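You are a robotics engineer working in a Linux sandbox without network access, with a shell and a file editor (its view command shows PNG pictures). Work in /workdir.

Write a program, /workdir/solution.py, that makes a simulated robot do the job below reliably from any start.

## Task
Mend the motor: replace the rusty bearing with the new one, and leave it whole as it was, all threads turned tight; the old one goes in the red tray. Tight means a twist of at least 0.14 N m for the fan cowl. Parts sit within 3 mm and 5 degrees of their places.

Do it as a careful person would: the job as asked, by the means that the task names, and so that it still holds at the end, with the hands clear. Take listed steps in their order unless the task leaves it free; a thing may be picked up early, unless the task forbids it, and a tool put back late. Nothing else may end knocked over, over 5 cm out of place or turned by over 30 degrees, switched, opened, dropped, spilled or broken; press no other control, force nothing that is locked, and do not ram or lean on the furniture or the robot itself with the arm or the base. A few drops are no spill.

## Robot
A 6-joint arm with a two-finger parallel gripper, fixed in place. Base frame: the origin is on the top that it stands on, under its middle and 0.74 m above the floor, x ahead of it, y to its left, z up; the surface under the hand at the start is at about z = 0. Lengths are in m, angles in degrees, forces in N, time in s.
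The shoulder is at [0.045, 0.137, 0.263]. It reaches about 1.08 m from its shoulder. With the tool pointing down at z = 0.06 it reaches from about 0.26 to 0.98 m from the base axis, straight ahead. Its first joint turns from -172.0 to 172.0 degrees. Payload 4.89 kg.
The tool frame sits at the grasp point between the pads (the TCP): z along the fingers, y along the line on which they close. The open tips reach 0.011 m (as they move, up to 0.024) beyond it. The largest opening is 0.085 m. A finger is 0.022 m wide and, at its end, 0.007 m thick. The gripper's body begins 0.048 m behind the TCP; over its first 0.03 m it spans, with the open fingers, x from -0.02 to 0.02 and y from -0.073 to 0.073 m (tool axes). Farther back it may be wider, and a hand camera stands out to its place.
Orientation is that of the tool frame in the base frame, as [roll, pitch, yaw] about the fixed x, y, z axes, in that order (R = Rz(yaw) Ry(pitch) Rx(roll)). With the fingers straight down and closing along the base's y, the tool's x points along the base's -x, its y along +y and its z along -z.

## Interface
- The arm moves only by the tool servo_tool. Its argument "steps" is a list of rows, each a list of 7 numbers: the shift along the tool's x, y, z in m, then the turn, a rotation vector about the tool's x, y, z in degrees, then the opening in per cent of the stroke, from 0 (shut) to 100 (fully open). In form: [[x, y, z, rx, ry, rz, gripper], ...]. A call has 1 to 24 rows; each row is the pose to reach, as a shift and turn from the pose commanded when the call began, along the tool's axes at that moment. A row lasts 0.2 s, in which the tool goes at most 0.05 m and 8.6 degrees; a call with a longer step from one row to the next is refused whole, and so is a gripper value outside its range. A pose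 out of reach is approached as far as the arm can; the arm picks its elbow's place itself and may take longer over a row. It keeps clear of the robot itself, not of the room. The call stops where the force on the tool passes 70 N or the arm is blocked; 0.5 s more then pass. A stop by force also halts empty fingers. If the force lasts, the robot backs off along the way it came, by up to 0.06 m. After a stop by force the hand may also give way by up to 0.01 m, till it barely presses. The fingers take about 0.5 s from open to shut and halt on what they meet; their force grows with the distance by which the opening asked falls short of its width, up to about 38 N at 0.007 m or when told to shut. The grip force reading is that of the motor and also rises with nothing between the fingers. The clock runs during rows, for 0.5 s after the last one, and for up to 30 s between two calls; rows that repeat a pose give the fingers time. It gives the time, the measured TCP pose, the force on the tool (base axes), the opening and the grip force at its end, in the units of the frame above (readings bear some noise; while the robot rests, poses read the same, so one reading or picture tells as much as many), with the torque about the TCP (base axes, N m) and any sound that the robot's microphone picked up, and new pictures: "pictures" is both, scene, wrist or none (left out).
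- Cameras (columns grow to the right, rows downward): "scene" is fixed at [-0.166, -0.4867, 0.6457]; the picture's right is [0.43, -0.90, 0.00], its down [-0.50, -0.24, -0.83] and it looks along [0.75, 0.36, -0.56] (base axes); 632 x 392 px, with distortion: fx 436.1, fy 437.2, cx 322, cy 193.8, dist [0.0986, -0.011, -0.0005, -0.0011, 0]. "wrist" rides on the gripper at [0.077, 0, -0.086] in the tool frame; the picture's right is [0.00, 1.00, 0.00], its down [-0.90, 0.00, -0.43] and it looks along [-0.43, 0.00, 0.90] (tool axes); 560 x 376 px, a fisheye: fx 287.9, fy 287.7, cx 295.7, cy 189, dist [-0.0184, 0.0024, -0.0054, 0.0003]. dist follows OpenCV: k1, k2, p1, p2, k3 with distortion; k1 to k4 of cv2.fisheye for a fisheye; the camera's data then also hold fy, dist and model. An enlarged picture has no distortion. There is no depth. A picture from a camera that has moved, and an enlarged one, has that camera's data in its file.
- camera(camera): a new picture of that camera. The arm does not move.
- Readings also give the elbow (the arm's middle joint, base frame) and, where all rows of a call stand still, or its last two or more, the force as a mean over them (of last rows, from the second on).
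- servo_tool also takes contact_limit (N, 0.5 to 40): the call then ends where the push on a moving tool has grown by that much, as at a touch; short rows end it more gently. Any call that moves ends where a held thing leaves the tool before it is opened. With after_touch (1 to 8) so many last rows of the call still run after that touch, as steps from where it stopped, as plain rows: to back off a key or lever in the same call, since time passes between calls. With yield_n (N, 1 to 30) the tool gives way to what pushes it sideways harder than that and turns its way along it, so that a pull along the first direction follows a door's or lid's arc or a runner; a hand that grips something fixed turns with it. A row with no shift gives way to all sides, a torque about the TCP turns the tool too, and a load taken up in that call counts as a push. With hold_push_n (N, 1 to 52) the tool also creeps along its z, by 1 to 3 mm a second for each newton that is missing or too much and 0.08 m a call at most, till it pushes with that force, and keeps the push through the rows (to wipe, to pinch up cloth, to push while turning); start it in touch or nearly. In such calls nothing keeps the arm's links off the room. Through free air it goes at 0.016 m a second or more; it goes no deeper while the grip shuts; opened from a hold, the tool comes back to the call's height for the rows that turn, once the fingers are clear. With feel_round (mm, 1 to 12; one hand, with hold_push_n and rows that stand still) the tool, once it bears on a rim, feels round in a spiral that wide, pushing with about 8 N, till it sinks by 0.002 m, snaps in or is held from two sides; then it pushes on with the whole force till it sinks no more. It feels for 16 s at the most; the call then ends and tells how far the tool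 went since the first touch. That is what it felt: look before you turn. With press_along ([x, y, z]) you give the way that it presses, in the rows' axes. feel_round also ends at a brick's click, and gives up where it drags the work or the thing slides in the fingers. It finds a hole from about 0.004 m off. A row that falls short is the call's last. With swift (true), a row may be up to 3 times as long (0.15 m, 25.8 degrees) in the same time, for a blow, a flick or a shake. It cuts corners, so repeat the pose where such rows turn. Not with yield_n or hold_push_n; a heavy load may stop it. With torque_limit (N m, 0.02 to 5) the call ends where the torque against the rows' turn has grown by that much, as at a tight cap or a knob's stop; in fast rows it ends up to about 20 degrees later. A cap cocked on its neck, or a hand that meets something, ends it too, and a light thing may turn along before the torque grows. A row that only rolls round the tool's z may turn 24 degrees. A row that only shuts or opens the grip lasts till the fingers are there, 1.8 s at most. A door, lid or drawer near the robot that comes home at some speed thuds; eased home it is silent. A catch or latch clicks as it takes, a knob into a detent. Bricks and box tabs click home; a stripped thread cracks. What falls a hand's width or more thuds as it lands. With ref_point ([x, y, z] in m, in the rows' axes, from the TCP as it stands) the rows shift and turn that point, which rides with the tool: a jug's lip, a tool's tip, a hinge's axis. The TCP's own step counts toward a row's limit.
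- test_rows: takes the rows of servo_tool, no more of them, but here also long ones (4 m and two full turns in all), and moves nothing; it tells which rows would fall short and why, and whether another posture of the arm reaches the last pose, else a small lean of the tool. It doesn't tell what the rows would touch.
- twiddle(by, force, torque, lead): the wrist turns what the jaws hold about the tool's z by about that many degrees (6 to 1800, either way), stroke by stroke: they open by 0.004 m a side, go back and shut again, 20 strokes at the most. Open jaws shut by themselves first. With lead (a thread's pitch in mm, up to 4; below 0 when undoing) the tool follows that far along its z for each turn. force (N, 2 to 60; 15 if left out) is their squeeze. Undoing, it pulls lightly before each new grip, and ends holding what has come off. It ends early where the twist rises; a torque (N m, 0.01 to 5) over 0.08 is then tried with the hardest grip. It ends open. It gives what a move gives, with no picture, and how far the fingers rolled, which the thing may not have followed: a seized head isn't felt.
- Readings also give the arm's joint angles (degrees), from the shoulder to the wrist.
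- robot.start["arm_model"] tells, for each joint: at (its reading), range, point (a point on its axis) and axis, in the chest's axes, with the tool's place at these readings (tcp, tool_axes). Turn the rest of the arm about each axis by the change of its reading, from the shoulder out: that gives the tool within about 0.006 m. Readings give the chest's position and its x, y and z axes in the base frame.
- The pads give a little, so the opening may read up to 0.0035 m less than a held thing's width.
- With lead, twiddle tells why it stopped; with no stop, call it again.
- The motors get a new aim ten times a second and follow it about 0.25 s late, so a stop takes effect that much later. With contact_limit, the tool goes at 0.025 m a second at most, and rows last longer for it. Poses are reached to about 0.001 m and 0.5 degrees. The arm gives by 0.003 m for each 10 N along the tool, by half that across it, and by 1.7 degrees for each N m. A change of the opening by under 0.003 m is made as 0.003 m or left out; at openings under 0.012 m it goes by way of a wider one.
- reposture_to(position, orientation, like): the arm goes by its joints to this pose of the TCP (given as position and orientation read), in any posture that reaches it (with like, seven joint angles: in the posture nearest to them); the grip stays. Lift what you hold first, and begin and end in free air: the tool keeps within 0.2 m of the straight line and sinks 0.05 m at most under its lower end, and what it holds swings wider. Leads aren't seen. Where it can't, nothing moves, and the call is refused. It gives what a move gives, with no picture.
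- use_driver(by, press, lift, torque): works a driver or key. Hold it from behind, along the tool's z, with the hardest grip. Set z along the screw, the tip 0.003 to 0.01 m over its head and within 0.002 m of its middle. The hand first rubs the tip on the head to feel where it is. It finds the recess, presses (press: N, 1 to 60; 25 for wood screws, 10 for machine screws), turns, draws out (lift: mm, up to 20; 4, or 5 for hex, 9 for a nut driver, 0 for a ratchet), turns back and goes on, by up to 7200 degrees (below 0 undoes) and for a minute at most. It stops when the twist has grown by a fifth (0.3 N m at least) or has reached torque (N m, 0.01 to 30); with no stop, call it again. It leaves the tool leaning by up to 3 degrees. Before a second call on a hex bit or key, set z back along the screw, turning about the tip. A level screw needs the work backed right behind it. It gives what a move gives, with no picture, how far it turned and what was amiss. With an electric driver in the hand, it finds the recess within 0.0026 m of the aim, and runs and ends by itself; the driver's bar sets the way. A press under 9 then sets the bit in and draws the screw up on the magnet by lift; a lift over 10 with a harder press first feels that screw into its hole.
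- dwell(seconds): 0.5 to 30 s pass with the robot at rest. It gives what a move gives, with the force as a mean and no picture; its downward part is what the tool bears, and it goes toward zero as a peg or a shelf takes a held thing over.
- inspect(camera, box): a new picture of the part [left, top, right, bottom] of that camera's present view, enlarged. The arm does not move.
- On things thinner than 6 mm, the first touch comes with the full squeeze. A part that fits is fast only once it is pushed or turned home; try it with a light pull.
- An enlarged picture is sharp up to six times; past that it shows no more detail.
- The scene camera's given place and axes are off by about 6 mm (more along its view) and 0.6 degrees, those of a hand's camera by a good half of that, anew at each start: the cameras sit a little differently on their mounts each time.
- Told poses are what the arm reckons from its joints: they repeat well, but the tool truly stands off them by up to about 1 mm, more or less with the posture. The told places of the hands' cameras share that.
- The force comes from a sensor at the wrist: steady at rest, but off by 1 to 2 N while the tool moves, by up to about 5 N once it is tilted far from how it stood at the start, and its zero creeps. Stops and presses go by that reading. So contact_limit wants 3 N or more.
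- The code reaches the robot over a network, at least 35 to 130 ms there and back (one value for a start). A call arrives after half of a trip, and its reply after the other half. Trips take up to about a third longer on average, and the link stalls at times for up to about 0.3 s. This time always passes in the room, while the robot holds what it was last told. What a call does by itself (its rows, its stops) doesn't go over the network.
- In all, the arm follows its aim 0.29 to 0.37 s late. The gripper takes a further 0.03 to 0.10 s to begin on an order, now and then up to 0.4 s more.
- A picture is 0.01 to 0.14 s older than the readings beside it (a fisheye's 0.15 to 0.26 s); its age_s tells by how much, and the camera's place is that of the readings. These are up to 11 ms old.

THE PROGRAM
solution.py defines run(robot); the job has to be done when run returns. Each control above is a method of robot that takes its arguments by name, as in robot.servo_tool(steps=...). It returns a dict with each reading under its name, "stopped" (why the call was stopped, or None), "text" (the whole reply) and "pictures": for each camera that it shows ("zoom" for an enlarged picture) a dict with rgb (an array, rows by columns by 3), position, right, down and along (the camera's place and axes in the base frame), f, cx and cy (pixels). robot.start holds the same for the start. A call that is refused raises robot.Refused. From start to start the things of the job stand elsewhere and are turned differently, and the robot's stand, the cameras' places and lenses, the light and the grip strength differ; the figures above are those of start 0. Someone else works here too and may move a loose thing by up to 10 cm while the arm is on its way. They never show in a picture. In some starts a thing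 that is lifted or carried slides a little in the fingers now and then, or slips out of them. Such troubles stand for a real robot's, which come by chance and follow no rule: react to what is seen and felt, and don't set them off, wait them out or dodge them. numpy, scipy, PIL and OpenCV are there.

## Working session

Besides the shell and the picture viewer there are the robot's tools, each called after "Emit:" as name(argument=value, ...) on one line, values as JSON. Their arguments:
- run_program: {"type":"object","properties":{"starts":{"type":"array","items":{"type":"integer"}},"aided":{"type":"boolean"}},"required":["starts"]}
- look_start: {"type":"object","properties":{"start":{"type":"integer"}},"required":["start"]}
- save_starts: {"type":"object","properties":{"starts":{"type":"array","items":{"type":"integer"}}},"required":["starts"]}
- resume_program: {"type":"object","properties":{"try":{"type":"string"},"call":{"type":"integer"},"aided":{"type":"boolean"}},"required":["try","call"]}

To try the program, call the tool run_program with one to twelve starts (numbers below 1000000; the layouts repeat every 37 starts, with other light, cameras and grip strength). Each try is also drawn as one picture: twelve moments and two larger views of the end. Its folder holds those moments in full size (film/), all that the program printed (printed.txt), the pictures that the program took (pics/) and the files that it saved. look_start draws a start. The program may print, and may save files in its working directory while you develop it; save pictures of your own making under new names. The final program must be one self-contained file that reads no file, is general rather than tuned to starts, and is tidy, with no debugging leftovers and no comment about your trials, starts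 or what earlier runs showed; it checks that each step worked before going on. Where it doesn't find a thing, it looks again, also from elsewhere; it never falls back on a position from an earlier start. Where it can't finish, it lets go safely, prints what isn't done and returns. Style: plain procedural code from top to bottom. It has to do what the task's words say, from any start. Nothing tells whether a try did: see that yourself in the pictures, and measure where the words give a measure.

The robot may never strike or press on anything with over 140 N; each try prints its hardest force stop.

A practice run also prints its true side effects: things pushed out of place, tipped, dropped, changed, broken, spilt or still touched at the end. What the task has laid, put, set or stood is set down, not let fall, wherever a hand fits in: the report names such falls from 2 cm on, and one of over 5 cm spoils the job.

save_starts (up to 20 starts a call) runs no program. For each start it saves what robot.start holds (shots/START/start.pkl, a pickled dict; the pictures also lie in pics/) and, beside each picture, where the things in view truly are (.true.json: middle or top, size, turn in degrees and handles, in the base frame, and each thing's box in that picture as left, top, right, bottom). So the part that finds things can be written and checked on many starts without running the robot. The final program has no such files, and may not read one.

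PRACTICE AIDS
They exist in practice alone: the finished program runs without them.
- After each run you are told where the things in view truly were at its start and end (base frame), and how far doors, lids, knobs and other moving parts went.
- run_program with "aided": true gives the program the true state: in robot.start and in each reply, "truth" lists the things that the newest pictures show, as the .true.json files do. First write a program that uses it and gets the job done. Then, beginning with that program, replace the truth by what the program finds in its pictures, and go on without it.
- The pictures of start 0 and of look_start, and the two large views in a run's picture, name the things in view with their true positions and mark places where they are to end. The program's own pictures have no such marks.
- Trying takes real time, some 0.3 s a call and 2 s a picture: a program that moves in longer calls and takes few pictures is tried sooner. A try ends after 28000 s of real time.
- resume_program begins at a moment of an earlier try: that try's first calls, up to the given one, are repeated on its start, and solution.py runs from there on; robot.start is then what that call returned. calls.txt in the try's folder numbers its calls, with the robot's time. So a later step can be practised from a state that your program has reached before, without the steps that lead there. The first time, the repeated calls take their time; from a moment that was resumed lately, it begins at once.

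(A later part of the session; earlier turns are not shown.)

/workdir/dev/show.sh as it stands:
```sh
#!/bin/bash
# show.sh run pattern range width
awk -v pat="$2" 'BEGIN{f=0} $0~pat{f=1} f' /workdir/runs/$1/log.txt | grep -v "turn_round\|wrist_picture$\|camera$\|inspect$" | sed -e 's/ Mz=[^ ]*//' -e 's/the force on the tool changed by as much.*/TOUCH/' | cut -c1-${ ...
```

```bash
cd /workdir; sed -n 700,1100p dev/main.py; cat dev/wrap.py
```

```text
        there = look_at(part, pose.top, 0.008, (0,))
        if not there or np.linalg.norm(there.top - pose.top) > 0.004:
            raise Retry("it is not between the fingers")
    open_to(0)
    if abs(arm.reading["grip_width"] - part.width) > 0.004:
        raise Retry("the fingers did not get hold of it")
    arm.held, arm.misses = part, 0


def unscrew():
    for _ in range(3):
        reading = call("twiddle", by=-1440, lead=-2, force=30, torque=0.6)
        adopt_measured_pose()
        if "still held" in reading["text"]:
            return
    arm.held = None
    raise Retry("it does not come off its thread")


def pull_off():
    """Draw the held part up until it no longer clings to the motor."""
    start = measured_place()[2]
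    while push() < -3 or measured_place()[2] < start + 0.004:
        if push() < -50 or arm.place[2] > start + 0.05:
            raise Retry("it is stuck")
        move(arm.place + 0.003 * UP, step=0.0015)


def set_down(part, xy, floor, turn=None):
    """Lower the held part until it bears at a place, and let go."""
    go_over(xy, floor + part.reach + 0.03, turn)
    if not lower(floor + 0.012, step=0.002):
        raise Retry("nothing bears it")
    bench.seen[part] = xy
    open_to(part.width + 0.015)
    rise(floor + part.height + 0.06)


def stand_up(part, pose):
    """Set a toppled part down as nearly upright as the hand can turn it, so that it rights itself."""
    spot, way = turning_place()
    grasp(part, pose, gripping_turn(pose))
    pull_off()
    if tilt(pose) > 135:
        set_down(part, spot, 0, camera_toward(spot, way))
        pose = Pose(np.array([*spot, 0]), -UP)
        grasp(part, pose, leaning(spot, way, LEAN_CAMERA_DOWN))
    x, _, z = arm.turn.inv().apply(pose.normal)
    lean = np.clip(np.degrees(np.arctan2(x, -z)), LEAN_CAMERA_DOWN, LEAN_CAMERA_UP)
    set_down(part, spot, 0, leaning(spot, way, lean))


def take(part):
    """Get a part into the hand, upright, from the motor or from wherever it lies."""
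    open_to(STROKE)
    by_motor = np.linalg.norm(bench.seen[part] - bench.motor) < 0.1
    pose = by_motor and look_on_motor(part) or search_bench(part)
    bench.seen[part] = pose.top[:2]
    if on_shaft(pose):
        grasp(part, Pose(np.array([*bench.motor, pose.top[2]]), UP), working_turn(bench.motor))
        if part is COWL:
            unscrew()
        else:
            pull_off()
        rise(SHAFT_TIP + part.reach + 0.015, step=0.005)
    elif tilt(pose) < UPRIGHT:
        grasp(part, pose, gripping_turn(pose))
    else:
        stand_up(part, pose)
        raise Retry("it had to be stood up first")
    rise(CARRY_HEIGHT)


def park(part):
    spot = free_spot()
    set_down(part, spot, 0)
    if not look_at(part, [*spot, part.height]):
        raise Retry("it does not stand where it was put")


def scrap(part):
    """Lay the held part in the red tray, leaning the hand where the robot's base is in the way."""
    find_tray()
    outward = unit(np.r_[bench.tray, 0])
    for lean, shift in ((0, 0), (10, 0.01), (20, 0.015), (30, 0.02)):
        xy = bench.tray + shift * outward[:2]
        turn = Rotation.from_rotvec(lean * np.cross(UP, outward), degrees=True) * working_turn(xy)
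        if reachable([*xy, TRAY_FLOOR + part.reach - 0.01], turn):
            break
    else:
        raise Unfinished("the red tray is out of reach")
    set_down(part, xy, TRAY_FLOOR, turn)
    if not in_tray(part):
        raise Retry("it does not lie in the red tray")


def in_tray(part):
    find_tray()
    pose = look_at(part, [*bench.tray, TRAY_FLOOR + part.height], 0.05, (0,))
    return bool(pose) and pose.top[2] < TRAY_FLOOR + part.height + 0.01


def put_on_shaft(part):
    """Line the held part up with the shaft and lower it until it bears just above its seat."""
    bench.seen[part] = bench.motor
    go_over(bench.motor, SHAFT_TIP + part.reach + 0.02)
    pose = look_in_hand(part)
    if not pose or tilt(pose) > 6:
        park(part)
        raise Retry("it sits askew in the fingers")
    underside = pose.top - part.height * pose.normal - measured_place()
    move([*(bench.motor - underside[:2]), arm.place[2]])
    seated = part.seat - underside[2]
    lower(seated - 0.003, step=0.003)
    if measured_place()[2] > seated + 0.0045:
        move(hold_push_n=14, feel_round=3)
    if measured_place()[2] > seated + (0.018 if part is NEW else 0.007):
        rise(CARRY_HEIGHT, step=0.005)
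        park(part)
        raise Retry("it does not go onto the shaft")


def press_home(part):
    """Press a part down the shaft with the fingertips, one on either side of the shaft."""
    home = part.seat + part.height + FINGERTIP
    open_to(part.width + 0.015)
    go_over(bench.motor, SHAFT_TIP + FINGERTIP + 0.012)
    open_to(part.press_gap)
    lower(home - 0.004, step=0.003)
    if measured_place()[2] > home + (0.018 if part is NEW else 0.007):
        raise Retry("it stands too high to be pressed")
    while not (arm.snapped and part is not NEW) and arm.place[2] > home - 0.03:
        if push() > (42 if part is NEW and measured_place()[2] < home + 0.0015 else 52):
            break
        arm.opening = 100 * arm.reading["grip_width"] / STROKE
        move(arm.place - 0.002 * UP, step=0.001)
    gap = measured_place()[2] - home
    rise(measured_place()[2] + 0.003, step=0.005)
    rise(CARRY_HEIGHT - 0.02)
    if gap > 0.002 or not (arm.snapped or part is NEW):
        raise Retry("it did not go home")


def screw_on(part):
    """Turn the held cowl onto its thread, then try that it bears the twist."""
    for _ in range(2):
        reading = call("twiddle", by=1440, lead=2, force=30, torque=COWL_TWIST)
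        if "rose" in reading["text"]:
            break
    adopt_measured_pose()
    open_to(0)
    for _ in range(12):
        move(turn=arm.turn * Rotation.from_rotvec([0, 0, 0.7], degrees=True))
        twist = arm.reading["moment"][2]
        if twist > 0.8 * COWL_TWIST:
            break
    open_to(STROKE)
    if twist < 0.8 * COWL_TWIST:
        raise Retry("it does not turn tight")


def refit(part):
    arm.snapped = False
    put_on_shaft(part)
    if part is COWL:
        screw_on(part)
    else:
        press_home(part)
    open_to(STROKE)
    pose = look_on_motor(part)
    if not pose or tilt(pose) > 4 or pose.top[2] > part.seat + part.height + 0.003:
        raise Retry("it does not sit in its place")


def relax():
    """Take the strain off the arm, open the fingers and lift them clear."""
    arm.held = None
    move(measured_place())
    open_to(min(STROKE, arm.reading["grip_width"] + 0.015))
    rise(CARRY_HEIGHT, step=0.01)


def handle(part, deliver):
    """Take a part and deliver it, beginning afresh whenever that goes wrong."""
    for _ in range(TRIES):
        try:
            if arm.held is not part:
                take(part)
            return deliver(part)
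        except Retry as trouble:
            reason = f"{part.name}: {trouble}"
            print(reason)
            if arm.held is None or arm.place[2] < CARRY_HEIGHT - 0.001:
                relax()
    raise Unfinished(reason)


def let_go_safely():
    try:
        if arm.held:
            rise(CARRY_HEIGHT, step=0.005)
            set_down(arm.held, free_spot(), 0)
        relax()
    except (Unfinished, Retry, arm.robot.Refused) as trouble:
        print(f"The hand could not be cleared: {trouble}.")


def run(robot):
    vars(arm).update(robot=robot, reading=robot.start, opening=100.0, held=None, snapped=False, misses=0,
                     camera_error=np.zeros(3))
    adopt_measured_pose()
    steps = [(COWL, park), (FAN, park), (SHIELD, park), (OLD, scrap),
             (NEW, refit), (SHIELD, refit), (FAN, refit), (COWL, refit)]
    try:
        find_motor()
        bench.at_first = survey()
        bench.seen = dict.fromkeys((COWL, FAN, SHIELD, OLD, NEW), bench.motor)
        bench.seen[NEW] = search_bench(NEW).top[:2]
        while steps:
            handle(*steps[0])
            steps.pop(0)
        steps.append((OLD, scrap))
        if not in_tray(OLD):
            handle(OLD, scrap)
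        go_over(bench.motor, SURVEY_HEIGHT - 0.05)
        print("The motor is mended and the rusty bearing lies in the red tray.")
    except (Unfinished, Retry, robot.Refused) as trouble:
        let_go_safely()
        print(f"Stopped: {trouble}. Not done:", ", ".join(f"{do.__name__} the {part.name}" for part, do in steps))


# ======== development wrapper
import pickle as _pk, builtins as _b, traceback as _tb, sys as _sys
_LOG = open('log.txt', 'w')
def _log(*a): _b.print(*a, file=_LOG, flush=True)
def print(*a):
    _log('PRINT', *a); _b.print(*a)
_T = {}
_INJECT = __INJECT__
class _Robot:
    def __init__(s, r): s.r = r; s.start = r.start; s.Refused = r.Refused; s.n = 0; s.drops = 0; s.rng = np.random.default_rng(int(r.start['pictures']['scene']['rgb'].sum()))
    def __getattr__(s, name):
        def f(**kw):
            s.n += 1
            who = '>'.join([x.name for x in _tb.extract_stack()[:-1] if x.name not in ('call', 'move', 'run', 'handle', '<module>') and x.name in globals()][-3:])
            drop = (name == 'servo_tool' and _INJECT and arm.held and s.drops < 3 and len(kw['steps']) > 4 and 'contact_limit' not in kw
                    and abs(kw['steps'][-1][4]) < 5 and s.rng.random() < _INJECT)
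            if drop:
                s.drops += 1; k = s.rng.integers(1, len(kw['steps']) - 2); wide = 100 * (arm.held.width + 0.01) / STROKE
                s.r.servo_tool(steps=[x[:6] + [x[6] if i < k else wide] for i, x in enumerate(kw['steps'][:k + 3])])
                s.r.dwell(seconds=1); s.n += 2
                kw = dict(steps=[[0] * 7]); print('INJECT', arm.held.name, who)
            try:
                r = getattr(s.r, name)(**kw)
                if drop: r['stopped'] = 'measured one'
            except s.Refused as e:
                _log(s.n, who, name, 'REFUSED', e); raise
            extra = [l[:130] for l in r['text'].split('\n') if not l.startswith(('time_s', 'position', 'orientation', 'wrist_force', 'moment', 'grip_width', 'grasp_force', 'joint', 'elbow', 'chest', 'mean force'))]
            if name in ('camera', 'inspect'):
                pic = list(r['pictures'].values())[0]
                _pk.dump(dict(pic, tcp=measured_place(), ori=arm.reading['orientation'], err=arm.camera_error.copy(), truth=r.get('truth')), open(f'{s.n:03d}.pkl', 'wb'))
                _log(s.n, who, name)
            elif name == 'test_rows': _log(s.n, who, name, r['text'])
            else: _log(s.n, who, f"t={r.get('time_s')} p={r.get('position')} o={r.get('orientation')} F={r.get('wrist_force')} Mz={r['moment'][2]} w={r.get('grip_width')} j6={r['joint angles'][-1]}", ' | '.join(extra))
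            for t in r.get('truth') or []:
                if 'centre' in t:
                    o = _T.get(t['name'])
                    if o is None or np.abs(np.array(o['centre']) - t['centre']).max() > 0.0015 or abs(o['tilt'] - t['tilt']) > 1:
                        _log('      true', t['name'], t['centre'], 'tilt', t['tilt']); _T[t['name']] = t
            return r
        return f
_look = look_at
_pose_in = pose_in
def pose_in(*a):
    r = _pose_in(*a); _T['last'] = r; return r
def look_at(part, *a, **k):
    f = _look(part, *a, **k); p, sh = _T['last']
    _log('      face', part.name, p.top.round(4), 'share', round(sh, 2), 'tilt', round(tilt(p), 1), 'OK' if f else 'NONE')
    return f
def _spy(name):
    g = globals()[name]
    def f(*a, **k):
        r = g(*a, **k); _log('      ', name, [getattr(x, 'name', x) for x in a], '->', r); return r
    globals()[name] = f
for _n in ('examine', 'changed_places', 'turning_place'): _spy(_n)
_run = run
def run(robot):
    np.set_printoptions(suppress=True, precision=4)
    try: _run(_Robot(robot))
    except Exception:
        _log(_tb.format_exc()); raise
    _log('motor', getattr(bench, 'motor', None), 'err', arm.camera_error)
```

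```bash
cd /workdir; ls runs | tail -40; for f in runs/0{14,15,16,17,19}_start*/log.txt; do grep -h "face" $f; done | awk '{print}' | sed -e 's/\[.*\]//' | awk '{n=$2" "$3; if($2=="fan" && $3=="share") n="fan"; for(i=1;i<=NF;i++) if($i=="share") s=$(i+1); k=n" "$NF" "sprintf("%.1f", int(s*10)/10); c[k]++} END{for(k in c) print k, c[k]}' | sort
```

```text
015_start4
015_start5
016_start37
016_start38
016_start39
016_start40
016_start41
016_start42
016_start43
016_start44
016_start45
016_start46
016_start47
016_start48
017_start74
017_start75
017_start76
017_start77
017_start78
017_start79
017_start80
017_start82
017_start83
017_start85
017_start86
017_start87
018_start0
018_start1
019_start10
019_start11
019_start12
019_start13
019_start2
019_start3
019_start4
019_start5
019_start6
019_start7
019_start8
019_start9
end shield NONE 0.0 23
end shield NONE 0.1 1
end shield NONE 0.4 9
end shield NONE 0.5 6
end shield NONE 0.6 1
end shield OK 0.5 3
end shield OK 0.6 19
end shield OK 0.7 19
end shield OK 0.8 79
end shield OK 0.9 180
end shield OK 1.0 29
fan NONE 0.0 65
fan NONE 0.2 5
fan NONE 0.3 5
fan NONE 0.4 12
fan NONE 0.5 8
fan OK 0.5 1
fan OK 0.7 73
fan OK 0.8 156
fan OK 0.9 70
fan cowl NONE 0.0 14
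fan cowl NONE 0.4 18
fan cowl NONE 0.5 9
fan cowl OK 0.5 1
fan cowl OK 0.6 6
fan cowl OK 0.7 58
fan cowl OK 0.8 285
fan cowl OK 0.9 169
new bearing NONE 0.0 6
new bearing NONE 0.1 1
new bearing NONE 0.2 1
new bearing NONE 0.3 7
new bearing NONE 0.4 2
new bearing NONE 0.5 1
new bearing NONE 0.6 1
new bearing OK 0.6 5
new bearing OK 0.7 26
new bearing OK 0.8 3
new bearing OK 0.9 169
new bearing OK 1.0 9
rusty bearing NONE 0.4 6
rusty bearing NONE 0.5 1
rusty bearing OK 0.6 27
rusty bearing OK 0.7 66
rusty bearing OK 0.8 58
rusty bearing OK 0.9 28
rusty bearing OK 1.0 5
```

```bash
cd /workdir; for s in 5 6 7; do echo == $s; cat runs/019_start$s/printed.txt; done; dev/show.sh 019_start5 "slipped" 1,70p 230
```

```text
== 5
fan: it slipped out of the fingers
INJECT fan stand_up>set_down>go_over
fan: it slipped out of the fingers
INJECT fan set_down>go_over>rise
fan: it slipped out of the fingers
INJECT fan stand_up>set_down>go_over
fan: it slipped out of the fingers
rusty bearing: it slipped out of the fingers
rusty bearing: the fingers do not go down round it
rusty bearing: the fingers do not go down round it
rusty bearing: the fingers do not go down round it
rusty bearing: the fingers do not go down round it
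rusty bearing: the fingers do not go down round it
rusty bearing: the fingers do not go down round it
rusty bearing: the fingers do not go down round it
Stopped: rusty bearing: the fingers do not go down round it. Not done: scrap the rusty bearing, refit the new bearing, refit the end shield, refit the fan, refit the fan cowl
== 6
rusty bearing: it slipped out of the fingers
rusty bearing: the fingers do not go down round it
rusty bearing: the fingers do not go down round it
Stopped: the arm cannot go where it has to. Not done: scrap the rusty bearing, refit the new bearing, refit the end shield, refit the fan, refit the fan cowl
== 7
INJECT fan cowl park>set_down>go_over
fan cowl: it slipped out of the fingers
INJECT rusty bearing find_tray>viewpoints>go_over
rusty bearing: it slipped out of the fingers
rusty bearing: the fingers do not go down round it
rusty bearing: the fingers do not go down round it
rusty bearing: the fingers do not go down round it
rusty bearing: the fingers do not go down round it
rusty bearing: the fingers do not go down round it
rusty bearing: the fingers do not go down round it
rusty bearing: the fingers do not go down round it
Stopped: rusty bearing: the fingers do not go down round it. Not done: scrap the rusty bearing, refit the new bearing, refit the end shield, refit the fan, refit the fan cowl
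PRINT fan: it slipped out of the fingers
73 relax t=248.7 p=[0.5163, -0.3467, 0.2103] o=[-179.9, 0.1, -84.6] F=[-0.1, 0.3, 0.1] w=0.0 j6=-146.3 
74 relax>open_to t=250.2 p=[0.5163, -0.3467, 0.2103] o=[-179.9, 0.1, -84.6] F=[0.1, 0.4, 0.1] w=0.0147 j6=-146.3 
75 take>open_to t=252.0 p=[0.5163, -0.3467, 0.2102] o=[-179.9, 0.1, -84.6] F=[0.0, 0.3, -0.1] w=0.0851 j6=-146.3 
76 search_bench>viewpoints>go_over t=253.3 p=[0.5163, -0.3467, 0.2102] o=[-179.9, 0.1, -82.9] F=[-0.2, 0.2, 0.2] w=0.0851 j6=-147.9 
      face fan [ 0.5141 -0.3455  0.0139] share 0 tilt 1.0 NONE
      face fan [ 0.7407 -0.2676 -0.0051] share 0 tilt 2.7 NONE
      face fan [ 0.3259 -0.3795  0.0111] share 0.53 tilt 0.0 NONE
      face fan [ 0.513  -0.3457  0.0138] share 0 tilt 0.5 NONE
      face fan [ 0.6006 -0.0139  0.0192] share 0.48 tilt 2.0 NONE
      face fan [ 0.6806 -0.28    0.0887] share 0 tilt 12.1 NONE
      face fan [ 0.5114 -0.345   0.0156] share 0 tilt 1.6 NONE
      face fan [ 0.606  -0.021   0.0011] share 0.44 tilt 11.3 NONE
      face fan [ 0.6484 -0.2472  0.1266] share 0 tilt 17.6 NONE
      face fan [ 0.5123 -0.3443  0.0142] share 0 tilt 1.3 NONE
      face fan [ 0.5912 -0.0229  0.02  ] share 0.47 tilt 5.5 NONE
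      face fan [0.542  0.0567 0.0183] share 0.26 tilt 5.3 NONE
      face fan [ 0.515  -0.3428  0.0138] share 0 tilt 1.6 NONE
      face fan [ 0.7282 -0.2807  0.0279] share 0 tilt 26.5 NONE
      face fan [ 0.7264 -0.2747  0.0026] share 0 tilt 18.4 NONE
      face fan [ 0.5152 -0.3417  0.0157] share 0 tilt 1.9 NONE
      face fan [ 0.7321 -0.2761  0.0328] share 0 tilt 30.9 NONE
      face fan [0.5506 0.0039 0.0174] share 0.43 tilt 1.5 NONE
      face fan [ 0.513  -0.349   0.0158] share 0 tilt 2.0 NONE
      face fan [ 0.3703 -0.3722  0.0139] share 0.35 tilt 5.9 NONE
      face fan [ 0.5016 -0.2243  0.007 ] share 0 tilt 4.5 NONE
      face fan [ 0.513  -0.348   0.0139] share 0 tilt 1.7 NONE
      face fan [ 0.3691 -0.3843  0.0272] share 0 tilt 28.8 NONE
      true rusty bearing [0.5, -0.215, 0.111] tilt 0
      face fan [ 0.5516 -0.157   0.024 ] share 0 tilt 7.0 NONE
       changed_places [] -> [array([ 0.5003, -0.2149,  0.138 ]), array([ 0.3593, -0.3829,  0.025 ]), array([ 0.5123, -0.3439,  0.025 ]), array([ 0.3233, -0.4189,  0.025 ]), array([ 0.4073, -0.3679,  0.025 ]), array([ 0.5483, -0.25
130 search_bench>examine>go_over t=324.5 p=[0.5435, -0.2152, 0.3602] o=[180.0, 0.2, 0.0] F=[-0.1, 0.3, 0.3] w=0.0851 j6=141.5 
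131 search_bench>examine>go_over t=331.6 p=[0.5433, -0.2153, 0.2102] o=[-180.0, 0.2, -0.2] F=[0.2, 0.5, 0.7] w=0.0851 j6=141.6 
133 search_bench>examine>go_over t=346.5 p=[0.4608, -0.2153, 0.2098] o=[179.9, 0.3, 172.0] F=[0.0, 0.7, 0.2] w=0.0851 j6=-37.5 
134 search_bench>examine>go_over t=347.8 p=[0.4567, -0.2154, 0.2097] o=[179.9, 0.2, 180.0] F=[0.2, 0.1, 0.2] w=0.0851 j6=-45.9 
136 search_bench>examine>go_over t=360.2 p=[0.4696, -0.2451, 0.2103] o=[179.9, 0.0, -134.9] F=[0.0, 1.0, 0.5] w=0.0851 j6=-92.3 
138 search_bench>examine>go_over t=371.0 p=[0.5007, -0.2581, 0.2097] o=[179.7, -0.1, -90.0] F=[0.1, 0.8, 0.1] w=0.0851 j6=-135.5 
140 search_bench>examine>go_over t=382.1 p=[0.5303, -0.2452, 0.2095] o=[179.9, -0.3, -52.2] F=[-0.2, 0.4, 0.4] w=0.0851 j6=-169.9 
       examine ['fan', array([ 0.5003, -0.2149,  0.138 ])] -> (np.float64(0.5694444444444444), Pose(top=array([ 0.5005, -0.2074,  0.089 ]), normal=array([ 0.1125, -0.1596, -0.9808])))
142 search_bench>examine>go_over t=402.6 p=[0.4968, -0.3233, 0.2102] o=[179.9, -0.1, 134.1] F=[0.2, 0.7, 0.5] w=0.0851 j6=-4.9 
143 search_bench>examine>go_over t=407.2 p=[0.47, -0.3828, 0.2097] o=[-180.0, 0.0, 0.0] F=[0.1, 0.3, 0.5] w=0.0851 j6=123.2 
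145 search_bench>examine>go_over t=418.5 p=[0.438, -0.3042, 0.2097] o=[179.9, 0.0, 45.1] F=[-0.4, 0.2, 0.5] w=0.0851 j6=80.1 
147 search_bench>examine>go_over t=430.6 p=[0.3594, -0.2715, 0.2097] o=[-179.8, -0.1, 89.8] F=[-0.3, 0.4, 0.4] w=0.0851 j6=28.7 
149 search_bench>examine>go_over t=441.9 p=[0.2806, -0.3044, 0.2099] o=[180.0, -0.2, 135.2] F=[0.0, 0.6, 0.0] w=0.0851 j6=-30.1 
151 search_bench>examine>go_over t=454.1 p=[0.2481, -0.3828, 0.2104] o=[180.0, 0.1, 180.0] F=[0.1, 0.6, 0.8] w=0.0851 j6=-82.3 
153 search_bench>examine>go_over t=466.6 p=[0.2806, -0.4609, 0.21] o=[179.9, -0.2, -135.3] F=[-0.1, 0.5, 0.0] w=0.0851 j6=-124.2 
155 search_bench>examine>go_over t=478.3 p=[0.3589, -0.494, 0.2096] o=[179.9, 0.0, -90.0] F=[-0.6, 0.1, 0.8] w=0.0851 j6=-162.2 
157 search_bench>examine>go_over t=493.3 p=[0.4024, -0.4763, 0.2102] o=[180.0, -0.2, 96.8] F=[-0.3, 0.4, 0.7] w=0.0851 j6=15.7 
158 search_bench>examine>go_over t=498.0 p=[0.438, -0.4615, 0.2098] o=[-179.8, 0.0, -44.9] F=[0.1, -0.2, 0.1] w=0.0851 j6=161.2 
       examine ['fan', array([ 0.3593, -0.3829,  0.025 ])] -> (np.float64(0.4097222222222222), Pose(top=array([ 0.357 , -0.3856,  0.0575]), normal=array([-0.1317,  0.5217,  0.8429])))
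160 search_bench>examine>go_over t=511.4 p=[0.6236, -0.3439, 0.2099] o=[-179.9, 0.0, -0.3] F=[0.1, 0.0, 0.5] w=0.0851 j6=137.1 
162 search_bench>examine>go_over t=522.4 p=[0.591, -0.265, 0.21] o=[179.9, 0.0, 44.9] F=[0.0, 0.3, 0.3] w=0.0851 j6=95.5 
164 search_bench>examine>go_over t=533.1 p=[0.5121, -0.2328, 0.2098] o=[179.9, -0.2, 90.0] F=[0.0, 0.0, 0.4] w=0.0851 j6=47.4 
166 search_bench>examine>go_over t=543.4 p=[0.4342, -0.2651, 0.21] o=[-179.9, 0.1, 134.9] F=[0.0, 0.5, 0.5] w=0.0851 j6=-7.2 
168 search_bench>examine>go_over t=553.5 p=[0.4013, -0.3441, 0.21] o=[-180.0, 0.0, -179.9] F=[0.1, 0.5, 0.6] w=0.0851 j6=-61.4 
170 search_bench>examine>go_over t=563.7 p=[0.4332, -0.4223, 0.2098] o=[179.9, 0.1, -135.0] F=[-0.2, 0.9, 0.5] w=0.0851 j6=-107.3 
172 search_bench>examine>go_over t=575.1 p=[0.5124, -0.4546, 0.2102] o=[179.9, 0.0, -90.1] F=[-0.1, 0.7, 0.1] w=0.0851 j6=-147.0 
174 search_bench>examine>go_over t=588.2 p=[0.5566, -0.4369, 0.2096] o=[-179.9, -0.2, 95.2] F=[-0.4, -0.1, 0.7] w=0.0851 j6=31.7 
175 search_bench>examine>go_over t=592.8 p=[0.5908, -0.4229, 0.2095] o=[180.0, 0.2, -39.8] F=[-0.2, 0.6, 0.3] w=0.0851 j6=169.9 
       examine ['fan', array([ 0.5123, -0.3439,  0.025 ])] -> (np.float64(0.9722222222222222), Pose(top=array([ 0.5129, -0.3471, -0.0015]), normal=array([ 0.0167, -0.0224, -0.9996])))
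       turning_place [] -> (array([ 0.5003, -0.4699]), array([-0.7071, -0.7071]))
185 stand_up>grasp>open_to t=635.2 p=[0.5, -0.2148, 0.3598] o=[-179.7, 0.1, 18.3] F=[-0.4, 0.4, 0.2] w=0.0712 j6=119.7 
186 stand_up>grasp>go_over t=640.3 p=[0.5083, -0.3029, 0.3596] o=[179.7, 0.0, -170.3] F=[0.7, 0.8, 0.3] w=0.0712 j6=-58.1 
187 stand_up>grasp>go_over t=643.7 p=[0.5127, -0.3468, 0.36] o=[180.0, 0.3, -84.4] F=[-0.2, 0.6, -0.3] w=0.0712 j6=-146.7 
188 stand_up>grasp>go_over t=653.0 p=[0.5126, -0.3472, 0.1468] o=[180.0, 0.3, -84.5] F=[0.5, 0.2, 0.5] w=0.0712 j6=-146.7 
189 stand_up>grasp>go_over t=657.2 p=[0.5125, -0.3472, 0.0698] o=[180.0, 0.3, -84.5] F=[0.0, 0.4, 0.8] w=0.0712 j6=-146.7 
190 stand_up>grasp>lower t=660.8 p=[0.5126, -0.3471, 0.0244] o=[180.0, 0.3, -84.5] F=[0.0, 0.3, 0.3] w=0.0712 j6=-146.7 
191 stand_up>grasp>open_to t=662.3 p=[0.5125, -0.347, 0.0245] o=[180.0, 0.3, -84.5] F=[-0.6, 0.4, 0.4] w=0.0461 j6=-146.7 
192 take>stand_up>pull_off t=663.9 p=[0.5126, -0.3471, 0.0272] o=[180.0, 0.3, -84.5] F=[0.0, 0.4, 0.2] w=0.0461 j6=-146.7 
      true motor fan [0.512, -0.345, 0.01] tilt 180
```

```bash
cd /workdir; dev/show.sh 019_start5 "PRINT rusty bearing: it slipped" 1,50p 260; echo; grep -B14 "PRINT rusty bearing: it slipped" runs/019_start5/log.txt | cut -c1-260; echo; grep -B10 -A45 "PRINT rusty bearing: it slipped" runs/019_start6/log.txt | cut -c1-300
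```

```text
PRINT rusty bearing: it slipped out of the fingers
544 relax t=1693.0 p=[0.2891, -0.2825, 0.2098] o=[-179.8, 0.2, -103.3] F=[0.2, 1.1, -0.1] w=0.0 j6=-149.4 
      true rusty bearing [0.219, -0.26, 0.009] tilt 0
545 relax>open_to t=1694.6 p=[0.2891, -0.2825, 0.2097] o=[-179.8, 0.2, -103.3] F=[0.1, 0.7, 0.0] w=0.0147 j6=-149.4 
546 relax>rise t=1695.9 p=[0.2891, -0.2825, 0.2097] o=[-179.8, 0.2, -103.3] F=[0.3, 1.1, 0.0] w=0.0147 j6=-149.4 
547 take>open_to t=1697.8 p=[0.2891, -0.2825, 0.2097] o=[-179.8, 0.2, -103.3] F=[0.3, 0.9, 0.0] w=0.0848 j6=-149.4 
548 search_bench>viewpoints>go_over t=1699.2 p=[0.2891, -0.2825, 0.2096] o=[-179.8, 0.2, -102.5] F=[0.3, 1.1, -0.1] w=0.0848 j6=-150.3 
      face rusty bearing [ 0.2197 -0.259   0.0111] share 0.82 tilt 2.3 OK
551 search_bench>look_around>go_over t=1704.7 p=[0.2495, -0.2692, 0.2102] o=[179.8, -0.1, 81.6] F=[0.5, 0.7, -0.1] w=0.0848 j6=19.4 
552 search_bench>look_around>go_over t=1709.2 p=[0.2196, -0.2589, 0.2099] o=[-179.8, -0.1, -54.5] F=[0.8, 0.7, -0.8] w=0.0848 j6=149.8 
553 search_bench>look_around>go_over t=1716.0 p=[0.2197, -0.2591, 0.0721] o=[-179.8, -0.1, -54.5] F=[0.2, 0.9, 0.2] w=0.0848 j6=149.8 
      face rusty bearing [ 0.219  -0.2603  0.0126] share 0.92 tilt 0.9 OK
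555 take>grasp>open_to t=1717.6 p=[0.2197, -0.2591, 0.0721] o=[-179.8, -0.1, -54.5] F=[0.2, 0.7, 0.1] w=0.0547 j6=149.8 
556 take>grasp>go_over t=1719.0 p=[0.2187, -0.2606, 0.0713] o=[-179.8, -0.1, -54.5] F=[0.4, 0.8, -0.5] w=0.0547 j6=149.6 
557 take>grasp>lower t=1721.1 p=[0.2188, -0.2608, 0.0497] o=[-179.9, -0.1, -54.5] F=[0.6, 0.3, 1.7] w=0.0547 j6=149.7 stopped in row 8: TOUCH
PRINT rusty bearing: the fingers do not go down round it
558 relax t=1722.5 p=[0.2188, -0.2608, 0.0498] o=[-179.8, -0.1, -54.5] F=[0.1, 0.1, 0.3] w=0.0547 j6=149.6 
559 relax>open_to t=1724.0 p=[0.2188, -0.2608, 0.0498] o=[-179.8, -0.1, -54.5] F=[0.1, 0.3, 0.0] w=0.0701 j6=149.6 
560 relax>rise t=1728.5 p=[0.2186, -0.2606, 0.2104] o=[-179.8, -0.1, -54.5] F=[-0.2, 1.0, -1.2] w=0.0701 j6=149.5 
561 take>open_to t=1730.1 p=[0.2185, -0.2606, 0.2103] o=[-179.8, -0.1, -54.5] F=[-0.4, 0.6, -1.7] w=0.0848 j6=149.5 
562 search_bench>viewpoints>go_over t=1735.2 p=[0.2352, -0.2868, 0.21] o=[-179.9, -0.2, 116.9] F=[-0.2, 0.7, -0.7] w=0.0848 j6=-18.8 
563 search_bench>viewpoints>go_over t=1739.8 p=[0.2478, -0.3072, 0.2106] o=[179.9, 0.0, -110.4] F=[-0.3, 1.1, -0.5] w=0.0848 j6=-150.0 
      face rusty bearing [ 0.2199 -0.2603  0.0128] share 0.85 tilt 0.2 OK
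566 search_bench>look_around>go_over t=1745.2 p=[0.2318, -0.2811, 0.2101] o=[179.9, -0.2, 78.1] F=[0.1, 0.5, -0.5] w=0.0848 j6=19.2 
567 search_bench>look_around>go_over t=1749.8 p=[0.2202, -0.2604, 0.2099] o=[-179.9, 0.2, -54.3] F=[0.1, 0.7, -0.3] w=0.0848 j6=149.9 
568 search_bench>look_around>go_over t=1756.4 p=[0.22, -0.2603, 0.073] o=[-179.9, 0.2, -54.3] F=[-0.1, 0.8, -0.1] w=0.0848 j6=149.8 
      face rusty bearing [ 0.2192 -0.2602  0.0132] share 0.93 tilt 1.0 OK
570 take>grasp>open_to t=1758.0 p=[0.22, -0.2603, 0.0729] o=[-179.9, 0.2, -54.3] F=[-0.3, 0.6, 0.0] w=0.0547 j6=149.8 
571 grasp>go_over>rise t=1760.5 p=[0.2199, -0.2598, 0.21] o=[-179.8, 0.2, -54.3] F=[0.1, 0.7, -0.3] w=0.0547 j6=149.8 
572 take>grasp>go_over t=1762.9 p=[0.219, -0.26, 0.2097] o=[-179.9, 0.2, -9.6] F=[0.4, 0.7, -0.7] w=0.0547 j6=105.1 
573 take>grasp>go_over t=1769.6 p=[0.2195, -0.2599, 0.0719] o=[-179.9, 0.2, -9.6] F=[0.4, 1.1, -0.2] w=0.0547 j6=105.2 
574 take>grasp>lower t=1771.8 p=[0.2193, -0.2606, 0.0499] o=[-180.0, 0.1, -9.6] F=[0.0, 1.1, 2.0] w=0.0547 j6=105.2 stopped in row 8: TOUCH
PRINT rusty bearing: the fingers do not go down round it
575 relax t=1773.2 p=[0.2193, -0.2607, 0.0499] o=[-179.9, 0.2, -9.6] F=[0.0, 0.5, 0.5] w=0.0547 j6=105.1 
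576 relax>open_to t=1774.7 p=[0.2193, -0.2607, 0.0499] o=[-179.9, 0.2, -9.6] F=[-0.1, 0.5, -0.2] w=0.0701 j6=105.1 
577 relax>rise t=1779.0 p=[0.2192, -0.2601, 0.2105] o=[-179.9, 0.2, -9.6] F=[0.3, 0.3, -0.9] w=0.0701 j6=105.1 
578 take>open_to t=1780.6 p=[0.2192, -0.2601, 0.2104] o=[-179.9, 0.2, -9.6] F=[0.0, 0.2, -0.6] w=0.0848 j6=105.1 
579 search_bench>viewpoints>go_over t=1785.7 p=[0.2383, -0.2918, 0.2102] o=[-179.9, -0.3, 163.4] F=[-0.4, 0.4, -0.8] w=0.0848 j6=-64.8 
580 search_bench>viewpoints>go_over t=1789.0 p=[0.2477, -0.3073, 0.2099] o=[179.7, -0.1, -110.5] F=[-0.1, 0.6, -0.2] w=0.0848 j6=-149.8 
      face rusty bearing [ 0.2197 -0.2605  0.0129] share 0.89 tilt 0.3 OK
583 search_bench>look_around>go_over t=1794.5 p=[0.2317, -0.2806, 0.21] o=[179.8, 0.1, 78.2] F=[0.1, 0.2, 0.0] w=0.0848 j6=19.1 
584 search_bench>look_around>go_over t=1799.1 p=[0.2199, -0.2602, 0.2098] o=[179.8, 0.0, -54.4] F=[0.1, -0.1, -0.6] w=0.0848 j6=150.0 
585 search_bench>look_around>go_over t=1805.7 p=[0.2198, -0.2604, 0.0727] o=[179.8, 0.0, -54.3] F=[0.2, 0.4, -0.1] w=0.0848 j6=150.0 
      face rusty bearing [ 0.2189 -0.2605  0.0126] share 0.92 tilt 0.7 OK
587 take>grasp>open_to t=1807.3 p=[0.2198, -0.2604, 0.0727] o=[179.8, 0.0, -54.3] F=[0.1, 0.3, -0.1] w=0.0547 j6=150.0 
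588 grasp>go_over>rise t=1809.8 p=[0.2195, -0.2599, 0.2099] o=[179.8, 0.0, -54.3] F=[0.0, 0.2, -0.4] w=0.0547 j6=150.0 
589 take>grasp>go_over t=1815.0 p=[0.2194, -0.2604, 0.2094] o=[-179.9, 0.0, 118.6] F=[-0.1, 0.6, -0.4] w=0.0547 j6=-23.0 
590 take>grasp>go_over t=1819.7 p=[0.2191, -0.2601, 0.2096] o=[180.0, 0.0, -99.7] F=[0.0, 0.3, -0.3] w=0.0547 j6=-164.9 
591 take>grasp>go_over t=1826.5 p=[0.2189, -0.2603, 0.071] o=[180.0, 0.1, -99.8] F=[0.2, 0.6, -0.1] w=0.0547 j6=-164.9 
592 take>grasp>lower t=1828.6 p=[0.2184, -0.2605, 0.0496] o=[179.9, 0.1, -99.8] F=[0.5, 0.2, 0.8] w=0.0547 j6=-164.9 stopped in row 8: TOUCH

537 take>pull_off t=1680.2 p=[0.4999, -0.2142, 0.1342] o=[-179.9, 0.1, -83.1] F=[0.9, 0.5, -16.1] Mz=-0.03 w=0.0296 j6=-138.8 
      true rusty bearing [0.5, -0.215, 0.115] tilt 0
538 take>pull_off t=1681.8 p=[0.5, -0.2144, 0.1369] o=[-179.9, 0.1, -83.1] F=[1.4, 0.4, -16.6] Mz=-0.01 w=0.0296 j6=-138.9 
      true rusty bearing [0.5, -0.215, 0.118] tilt 0
539 take>pull_off t=1683.3 p=[0.4998, -0.2144, 0.1398] o=[-179.9, 0.1, -83.1] F=[1.0, 0.5, -16.6] Mz=-0.02 w=0.0296 j6=-138.8 
      true rusty bearing [0.5, -0.215, 0.12] tilt 0
540 take>pull_off t=1684.8 p=[0.5, -0.2144, 0.148] o=[-179.9, 0.0, -83.1] F=[0.0, 0.5, -0.8] Mz=-0.01 w=0.0296 j6=-138.8 
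      true rusty bearing [0.5, -0.215, 0.128] tilt 0
541 take>rise t=1687.2 p=[0.5, -0.2143, 0.1757] o=[-179.9, 0.0, -83.1] F=[0.1, 0.5, -0.6] Mz=-0.02 w=0.0296 j6=-138.8 
      true rusty bearing [0.5, -0.215, 0.156] tilt 0
542 take>rise t=1688.7 p=[0.5002, -0.2144, 0.2104] o=[-179.9, 0.0, -83.1] F=[0.0, 0.8, -0.9] Mz=0.0 w=0.0296 j6=-138.8 
      true rusty bearing [0.5, -0.215, 0.189] tilt 0
543 find_tray>viewpoints>go_over t=1691.7 p=[0.2891, -0.2825, 0.2098] o=[-179.7, 0.2, -103.3] F=[0.6, 0.9, -0.2] Mz=0.01 w=0.0 j6=-149.5 heard: thud | stopped in row 12: the held thing left the tool; the commanded pose is now the measured one
      true rusty bearing [0.217, -0.262, 0.009] tilt 4
PRINT rusty bearing: it slipped out of the fingers

118 take>rise t=297.5 p=[0.343, -0.435, 0.21] o=[179.9, 0.2, -128.4] F=[0.1, 0.0, -1.0] Mz=0.01 w=0.0295 j6=-123.5 
      true rusty bearing [0.343, -0.435, 0.191] tilt 0
119 find_tray>viewpoints>go_over t=300.6 p=[0.1911, -0.3355, 0.2097] o=[179.9, 0.2, -128.4] F=[0.6, -0.6, -0.3] Mz=0.01 w=0.0295 j6=-142.1 
      true rusty bearing [0.191, -0.336, 0.191] tilt 0
120 scrap>find_tray>wrist_picture camera
121 scrap>reachable test_rows every row is in reach
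122 scrap>set_down>go_over t=302.6 p=[0.1545, -0.2813, 0.2104] o=[179.9, 0.2, -128.4] F=[0.5, -0.6, -0.4] Mz=0.0 w=0.0295 j6=-149.8 
      true rusty bearing [0.155, -0.281, 0.192] tilt 0
123 scrap>set_down>go_over t=304.3 p=[0.1547, -0.2813, 0.1829] o=[179.9, 0.2, -128.4] F=[0.2, -0.3, 0.3] Mz=0.01 w=0.0 j6=-149.8 heard: thud | stopped in row 3: the held thing left the tool; the commanded pose is now the measured one
      true rusty bearing [0.114, -0.278, 0.015] tilt 29
PRINT rusty bearing: it slipped out of the fingers
124 relax t=305.6 p=[0.1547, -0.2811, 0.1826] o=[179.9, 0.2, -128.4] F=[0.2, -0.3, 0.1] Mz=0.02 w=0.0 j6=-149.8 
      true rusty bearing [0.102, -0.279, 0.009] tilt 0
125 relax>open_to t=307.1 p=[0.1547, -0.2811, 0.1826] o=[179.9, 0.2, -128.4] F=[0.2, -0.4, 0.4] Mz=0.01 w=0.0149 j6=-149.8 
126 relax>rise t=308.8 p=[0.1549, -0.2811, 0.2103] o=[179.9, 0.2, -128.4] F=[0.5, -0.5, -0.5] Mz=0.01 w=0.0149 j6=-149.8 
127 take>open_to t=310.5 p=[0.1549, -0.2811, 0.2102] o=[179.9, 0.2, -128.4] F=[0.4, -0.2, -0.2] Mz=0.01 w=0.0848 j6=-149.8 
128 search_bench>viewpoints>go_over t=312.0 p=[0.1748, -0.3414, 0.2099] o=[179.9, 0.2, -128.4] F=[0.1, -0.6, -0.4] Mz=0.01 w=0.0848 j6=-144.8 
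129 search_bench>look_around>wrist_picture camera
130 look_at>look_at>close_up inspect
      face rusty bearing [ 0.1018 -0.2798  0.0131] share 0.8 tilt 1.0 OK
131 search_bench>look_around>go_over t=314.0 p=[0.1022, -0.2799, 0.2102] o=[-179.9, -0.2, -139.6] F=[0.6, -0.6, 0.0] Mz=0.0 w=0.0848 j6=-150.0 
132 search_bench>look_around>go_over t=320.6 p=[0.1021, -0.2796, 0.0732] o=[-179.9, -0.2, -139.6] F=[0.0, -0.3, 0.0] Mz=0.01 w=0.0848 j6=-150.1 
133 look_at>look_at>close_up inspect
      face rusty bearing [ 0.1027 -0.279   0.0126] share 0.77 tilt 0.7 OK
134 take>grasp>open_to t=322.2 p=[0.1022, -0.2796, 0.0732] o=[-179.9, -0.2, -139.6] F=[-0.1, -0.3, 0.4] Mz=0.01 w=0.0548 j6=-150.1 
135 take>grasp>go_over t=323.5 p=[0.1022, -0.2796, 0.0732] o=[-179.9, -0.2, -139.6] F=[0.1, -0.2, 0.1] Mz=0.02 w=0.0548 j6=-150.1 
136 take>grasp>go_over t=324.8 p=[0.1032, -0.2795, 0.0712] o=[-179.9, -0.2, -139.6] F=[0.2, 0.0, 0.3] Mz=0.02 w=0.0548 j6=-149.9 
137 take>grasp>lower t=326.9 p=[0.1025, -0.2791, 0.0499] o=[180.0, -0.2, -139.6] F=[-0.1, -0.1, 1.9] Mz=0.0 w=0.0548 j6=-150.0 stopped in row 8: the force on the tool changed by as much as was asked; the commanded pose now lies on the row's line, as far alo
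PRINT rusty bearing: the fingers do not go down round it
138 relax t=328.2 p=[0.1025, -0.279, 0.0498] o=[180.0, -0.2, -139.6] F=[0.3, -0.3, 1.5] Mz=0.0 w=0.0548 j6=-150.0 
139 relax>open_to t=329.7 p=[0.1025, -0.279, 0.0498] o=[180.0, -0.2, -139.6] F=[0.1, -0.1, -0.1] Mz=0.0 w=0.0701 j6=-150.0 
140 relax>rise t=334.0 p=[0.1028, -0.279, 0.2099] o=[180.0, -0.2, -139.6] F=[0.2, -0.2, -0.6] Mz=-0.01 w=0.0701 j6=-149.9 
141 take>open_to t=335.5 p=[0.1028, -0.279, 0.2099] o=[180.0, -0.2, -139.6] F=[0.2, -0.4, -0.3] Mz=-0.01 w=0.0848 j6=-149.9 
142 search_bench>viewpoints>go_over t=337.0 p=[0.1144, -0.3561, 0.2099] o=[179.9, -0.2, -133.1] F=[-0.1, 0.2, 0.2] Mz=0.01 w=0.0848 j6=-149.9 
143 search_bench>look_around>wrist_picture camera
144 look_at>look_at>close_up inspect
      face rusty bearing [ 0.1016 -0.2797  0.0129] share 0.77 tilt 1.0 OK
145 search_bench>look_around>go_over t=338.8 p=[0.1017, -0.2797, 0.2098] o=[-180.0, -0.2, -139.5] F=[0.1, -0.5, 0.0] Mz=0.0 w=0.0848 j6=-150.2 
146 search_bench>look_around>go_over t=345.4 p=[0.1016, -0.2797, 0.0732] o=[-180.0, -0.2, -139.5] F=[0.1, -0.5, 0.1] Mz=0.02 w=0.0848 j6=-150.3 
147 look_at>look_at>close_up inspect
      face rusty bearing [ 0.1026 -0.2784  0.0125] share 0.78 tilt 0.7 OK
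148 take>grasp>open_to t=346.9 p=[0.1016, -0.2797, 0.0732] o=[-180.0, -0.2, -139.5] F=[0.2, -0.7, 0.2] Mz=0.01 w=0.0548 j6=-150.3 
149 grasp>go_over>rise t=349.4 p=[0.1016, -0.2793, 0.2098] o=[-180.0, -0.2, -139.5] F=[0.5, -0.3, -0.4] Mz=0.0 w=0.0548 j6=-150.2 
150 take>grasp>go_over t=354.5 p=[0.1022, -0.2792, 0.2098] o=[-179.9, 0.0, 47.0] F=[-0.2, -0.1, -0.5] Mz=0.02 w=0.0548 j6=23.3 
151 take>grasp>go_over t=359.2 p=[0.1022, -0.2787, 0.2095] o=[-179.8, 0.0, -94.6] F=[0.5, -0.3, -0.2] Mz=0.01 w=0.0548 j6=164.7 
152 take>grasp>go_over t=365.9 p=[0.1024, -0.2784, 0.0709] o=[-179.8, 0.0, -94.6] F=[0.4, -0.2, 0.5] Mz=0.01 w=0.0548 j6=164.7 
153 take>grasp>lower t=368.1 p=[0.1023, -0.2785, 0.0501] o=[-179.9, 0.0, -94.6] F=[0.9, -0.2, 1.1] Mz=0.03 w=0.0548 j6=164.8 stopped in row 8: the force on the tool changed by as much as was asked; the commanded pose now lies on the row's line, as far alo
PRINT rusty bearing: the fingers do not go down round it
154 relax t=369.4 p=[0.1023, -0.2784, 0.0501] o=[-179.8, 0.0, -94.6] F=[0.2, -0.3, 0.7] Mz=0.01 w=0.0552 j6=164.7 
155 relax>open_to t=370.9 p=[0.1023, -0.2784, 0.0501] o=[-179.8, 0.0, -94.6] F=[0.4, -0.1, 0.3] Mz=0.01 w=0.0701 j6=164.7 
156 relax>rise t=375.2 p=[0.1026, -0.2781, 0.2095] o=[-179.8, 0.0, -94.6] F=[0.3, -0.1, -0.6] Mz=0.0 w=0.0701 j6=164.7 
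157 take>open_to t=376.7 p=[0.1026, -0.2781, 0.2095] o=[-179.8, 0.0, -94.6] F=[0.2, -0.5, -0.2] Mz=0.0 w=0.0852 j6=164.7 
158 search_bench>viewpoints>go_over t=381.8 p=[0.109, -0.3204, 0.2095] o=[-179.8, -0.1, 78.0] F=[0.3, -0.1, 0.0] Mz=0.01 w=0.0852 j6=-3.6 
159 search_bench>viewpoints>go_over t=386.7 p=[0.114, -0.3559, 0.2102] o=[179.7, -0.1, -133.3] F=[0.1, 0.0, 0.0] Mz=0.01 w=0.0852 j6=-149.7 
160 search_bench>look_around>wrist_picture camera
161 look_at>look_at>close_up inspect
```

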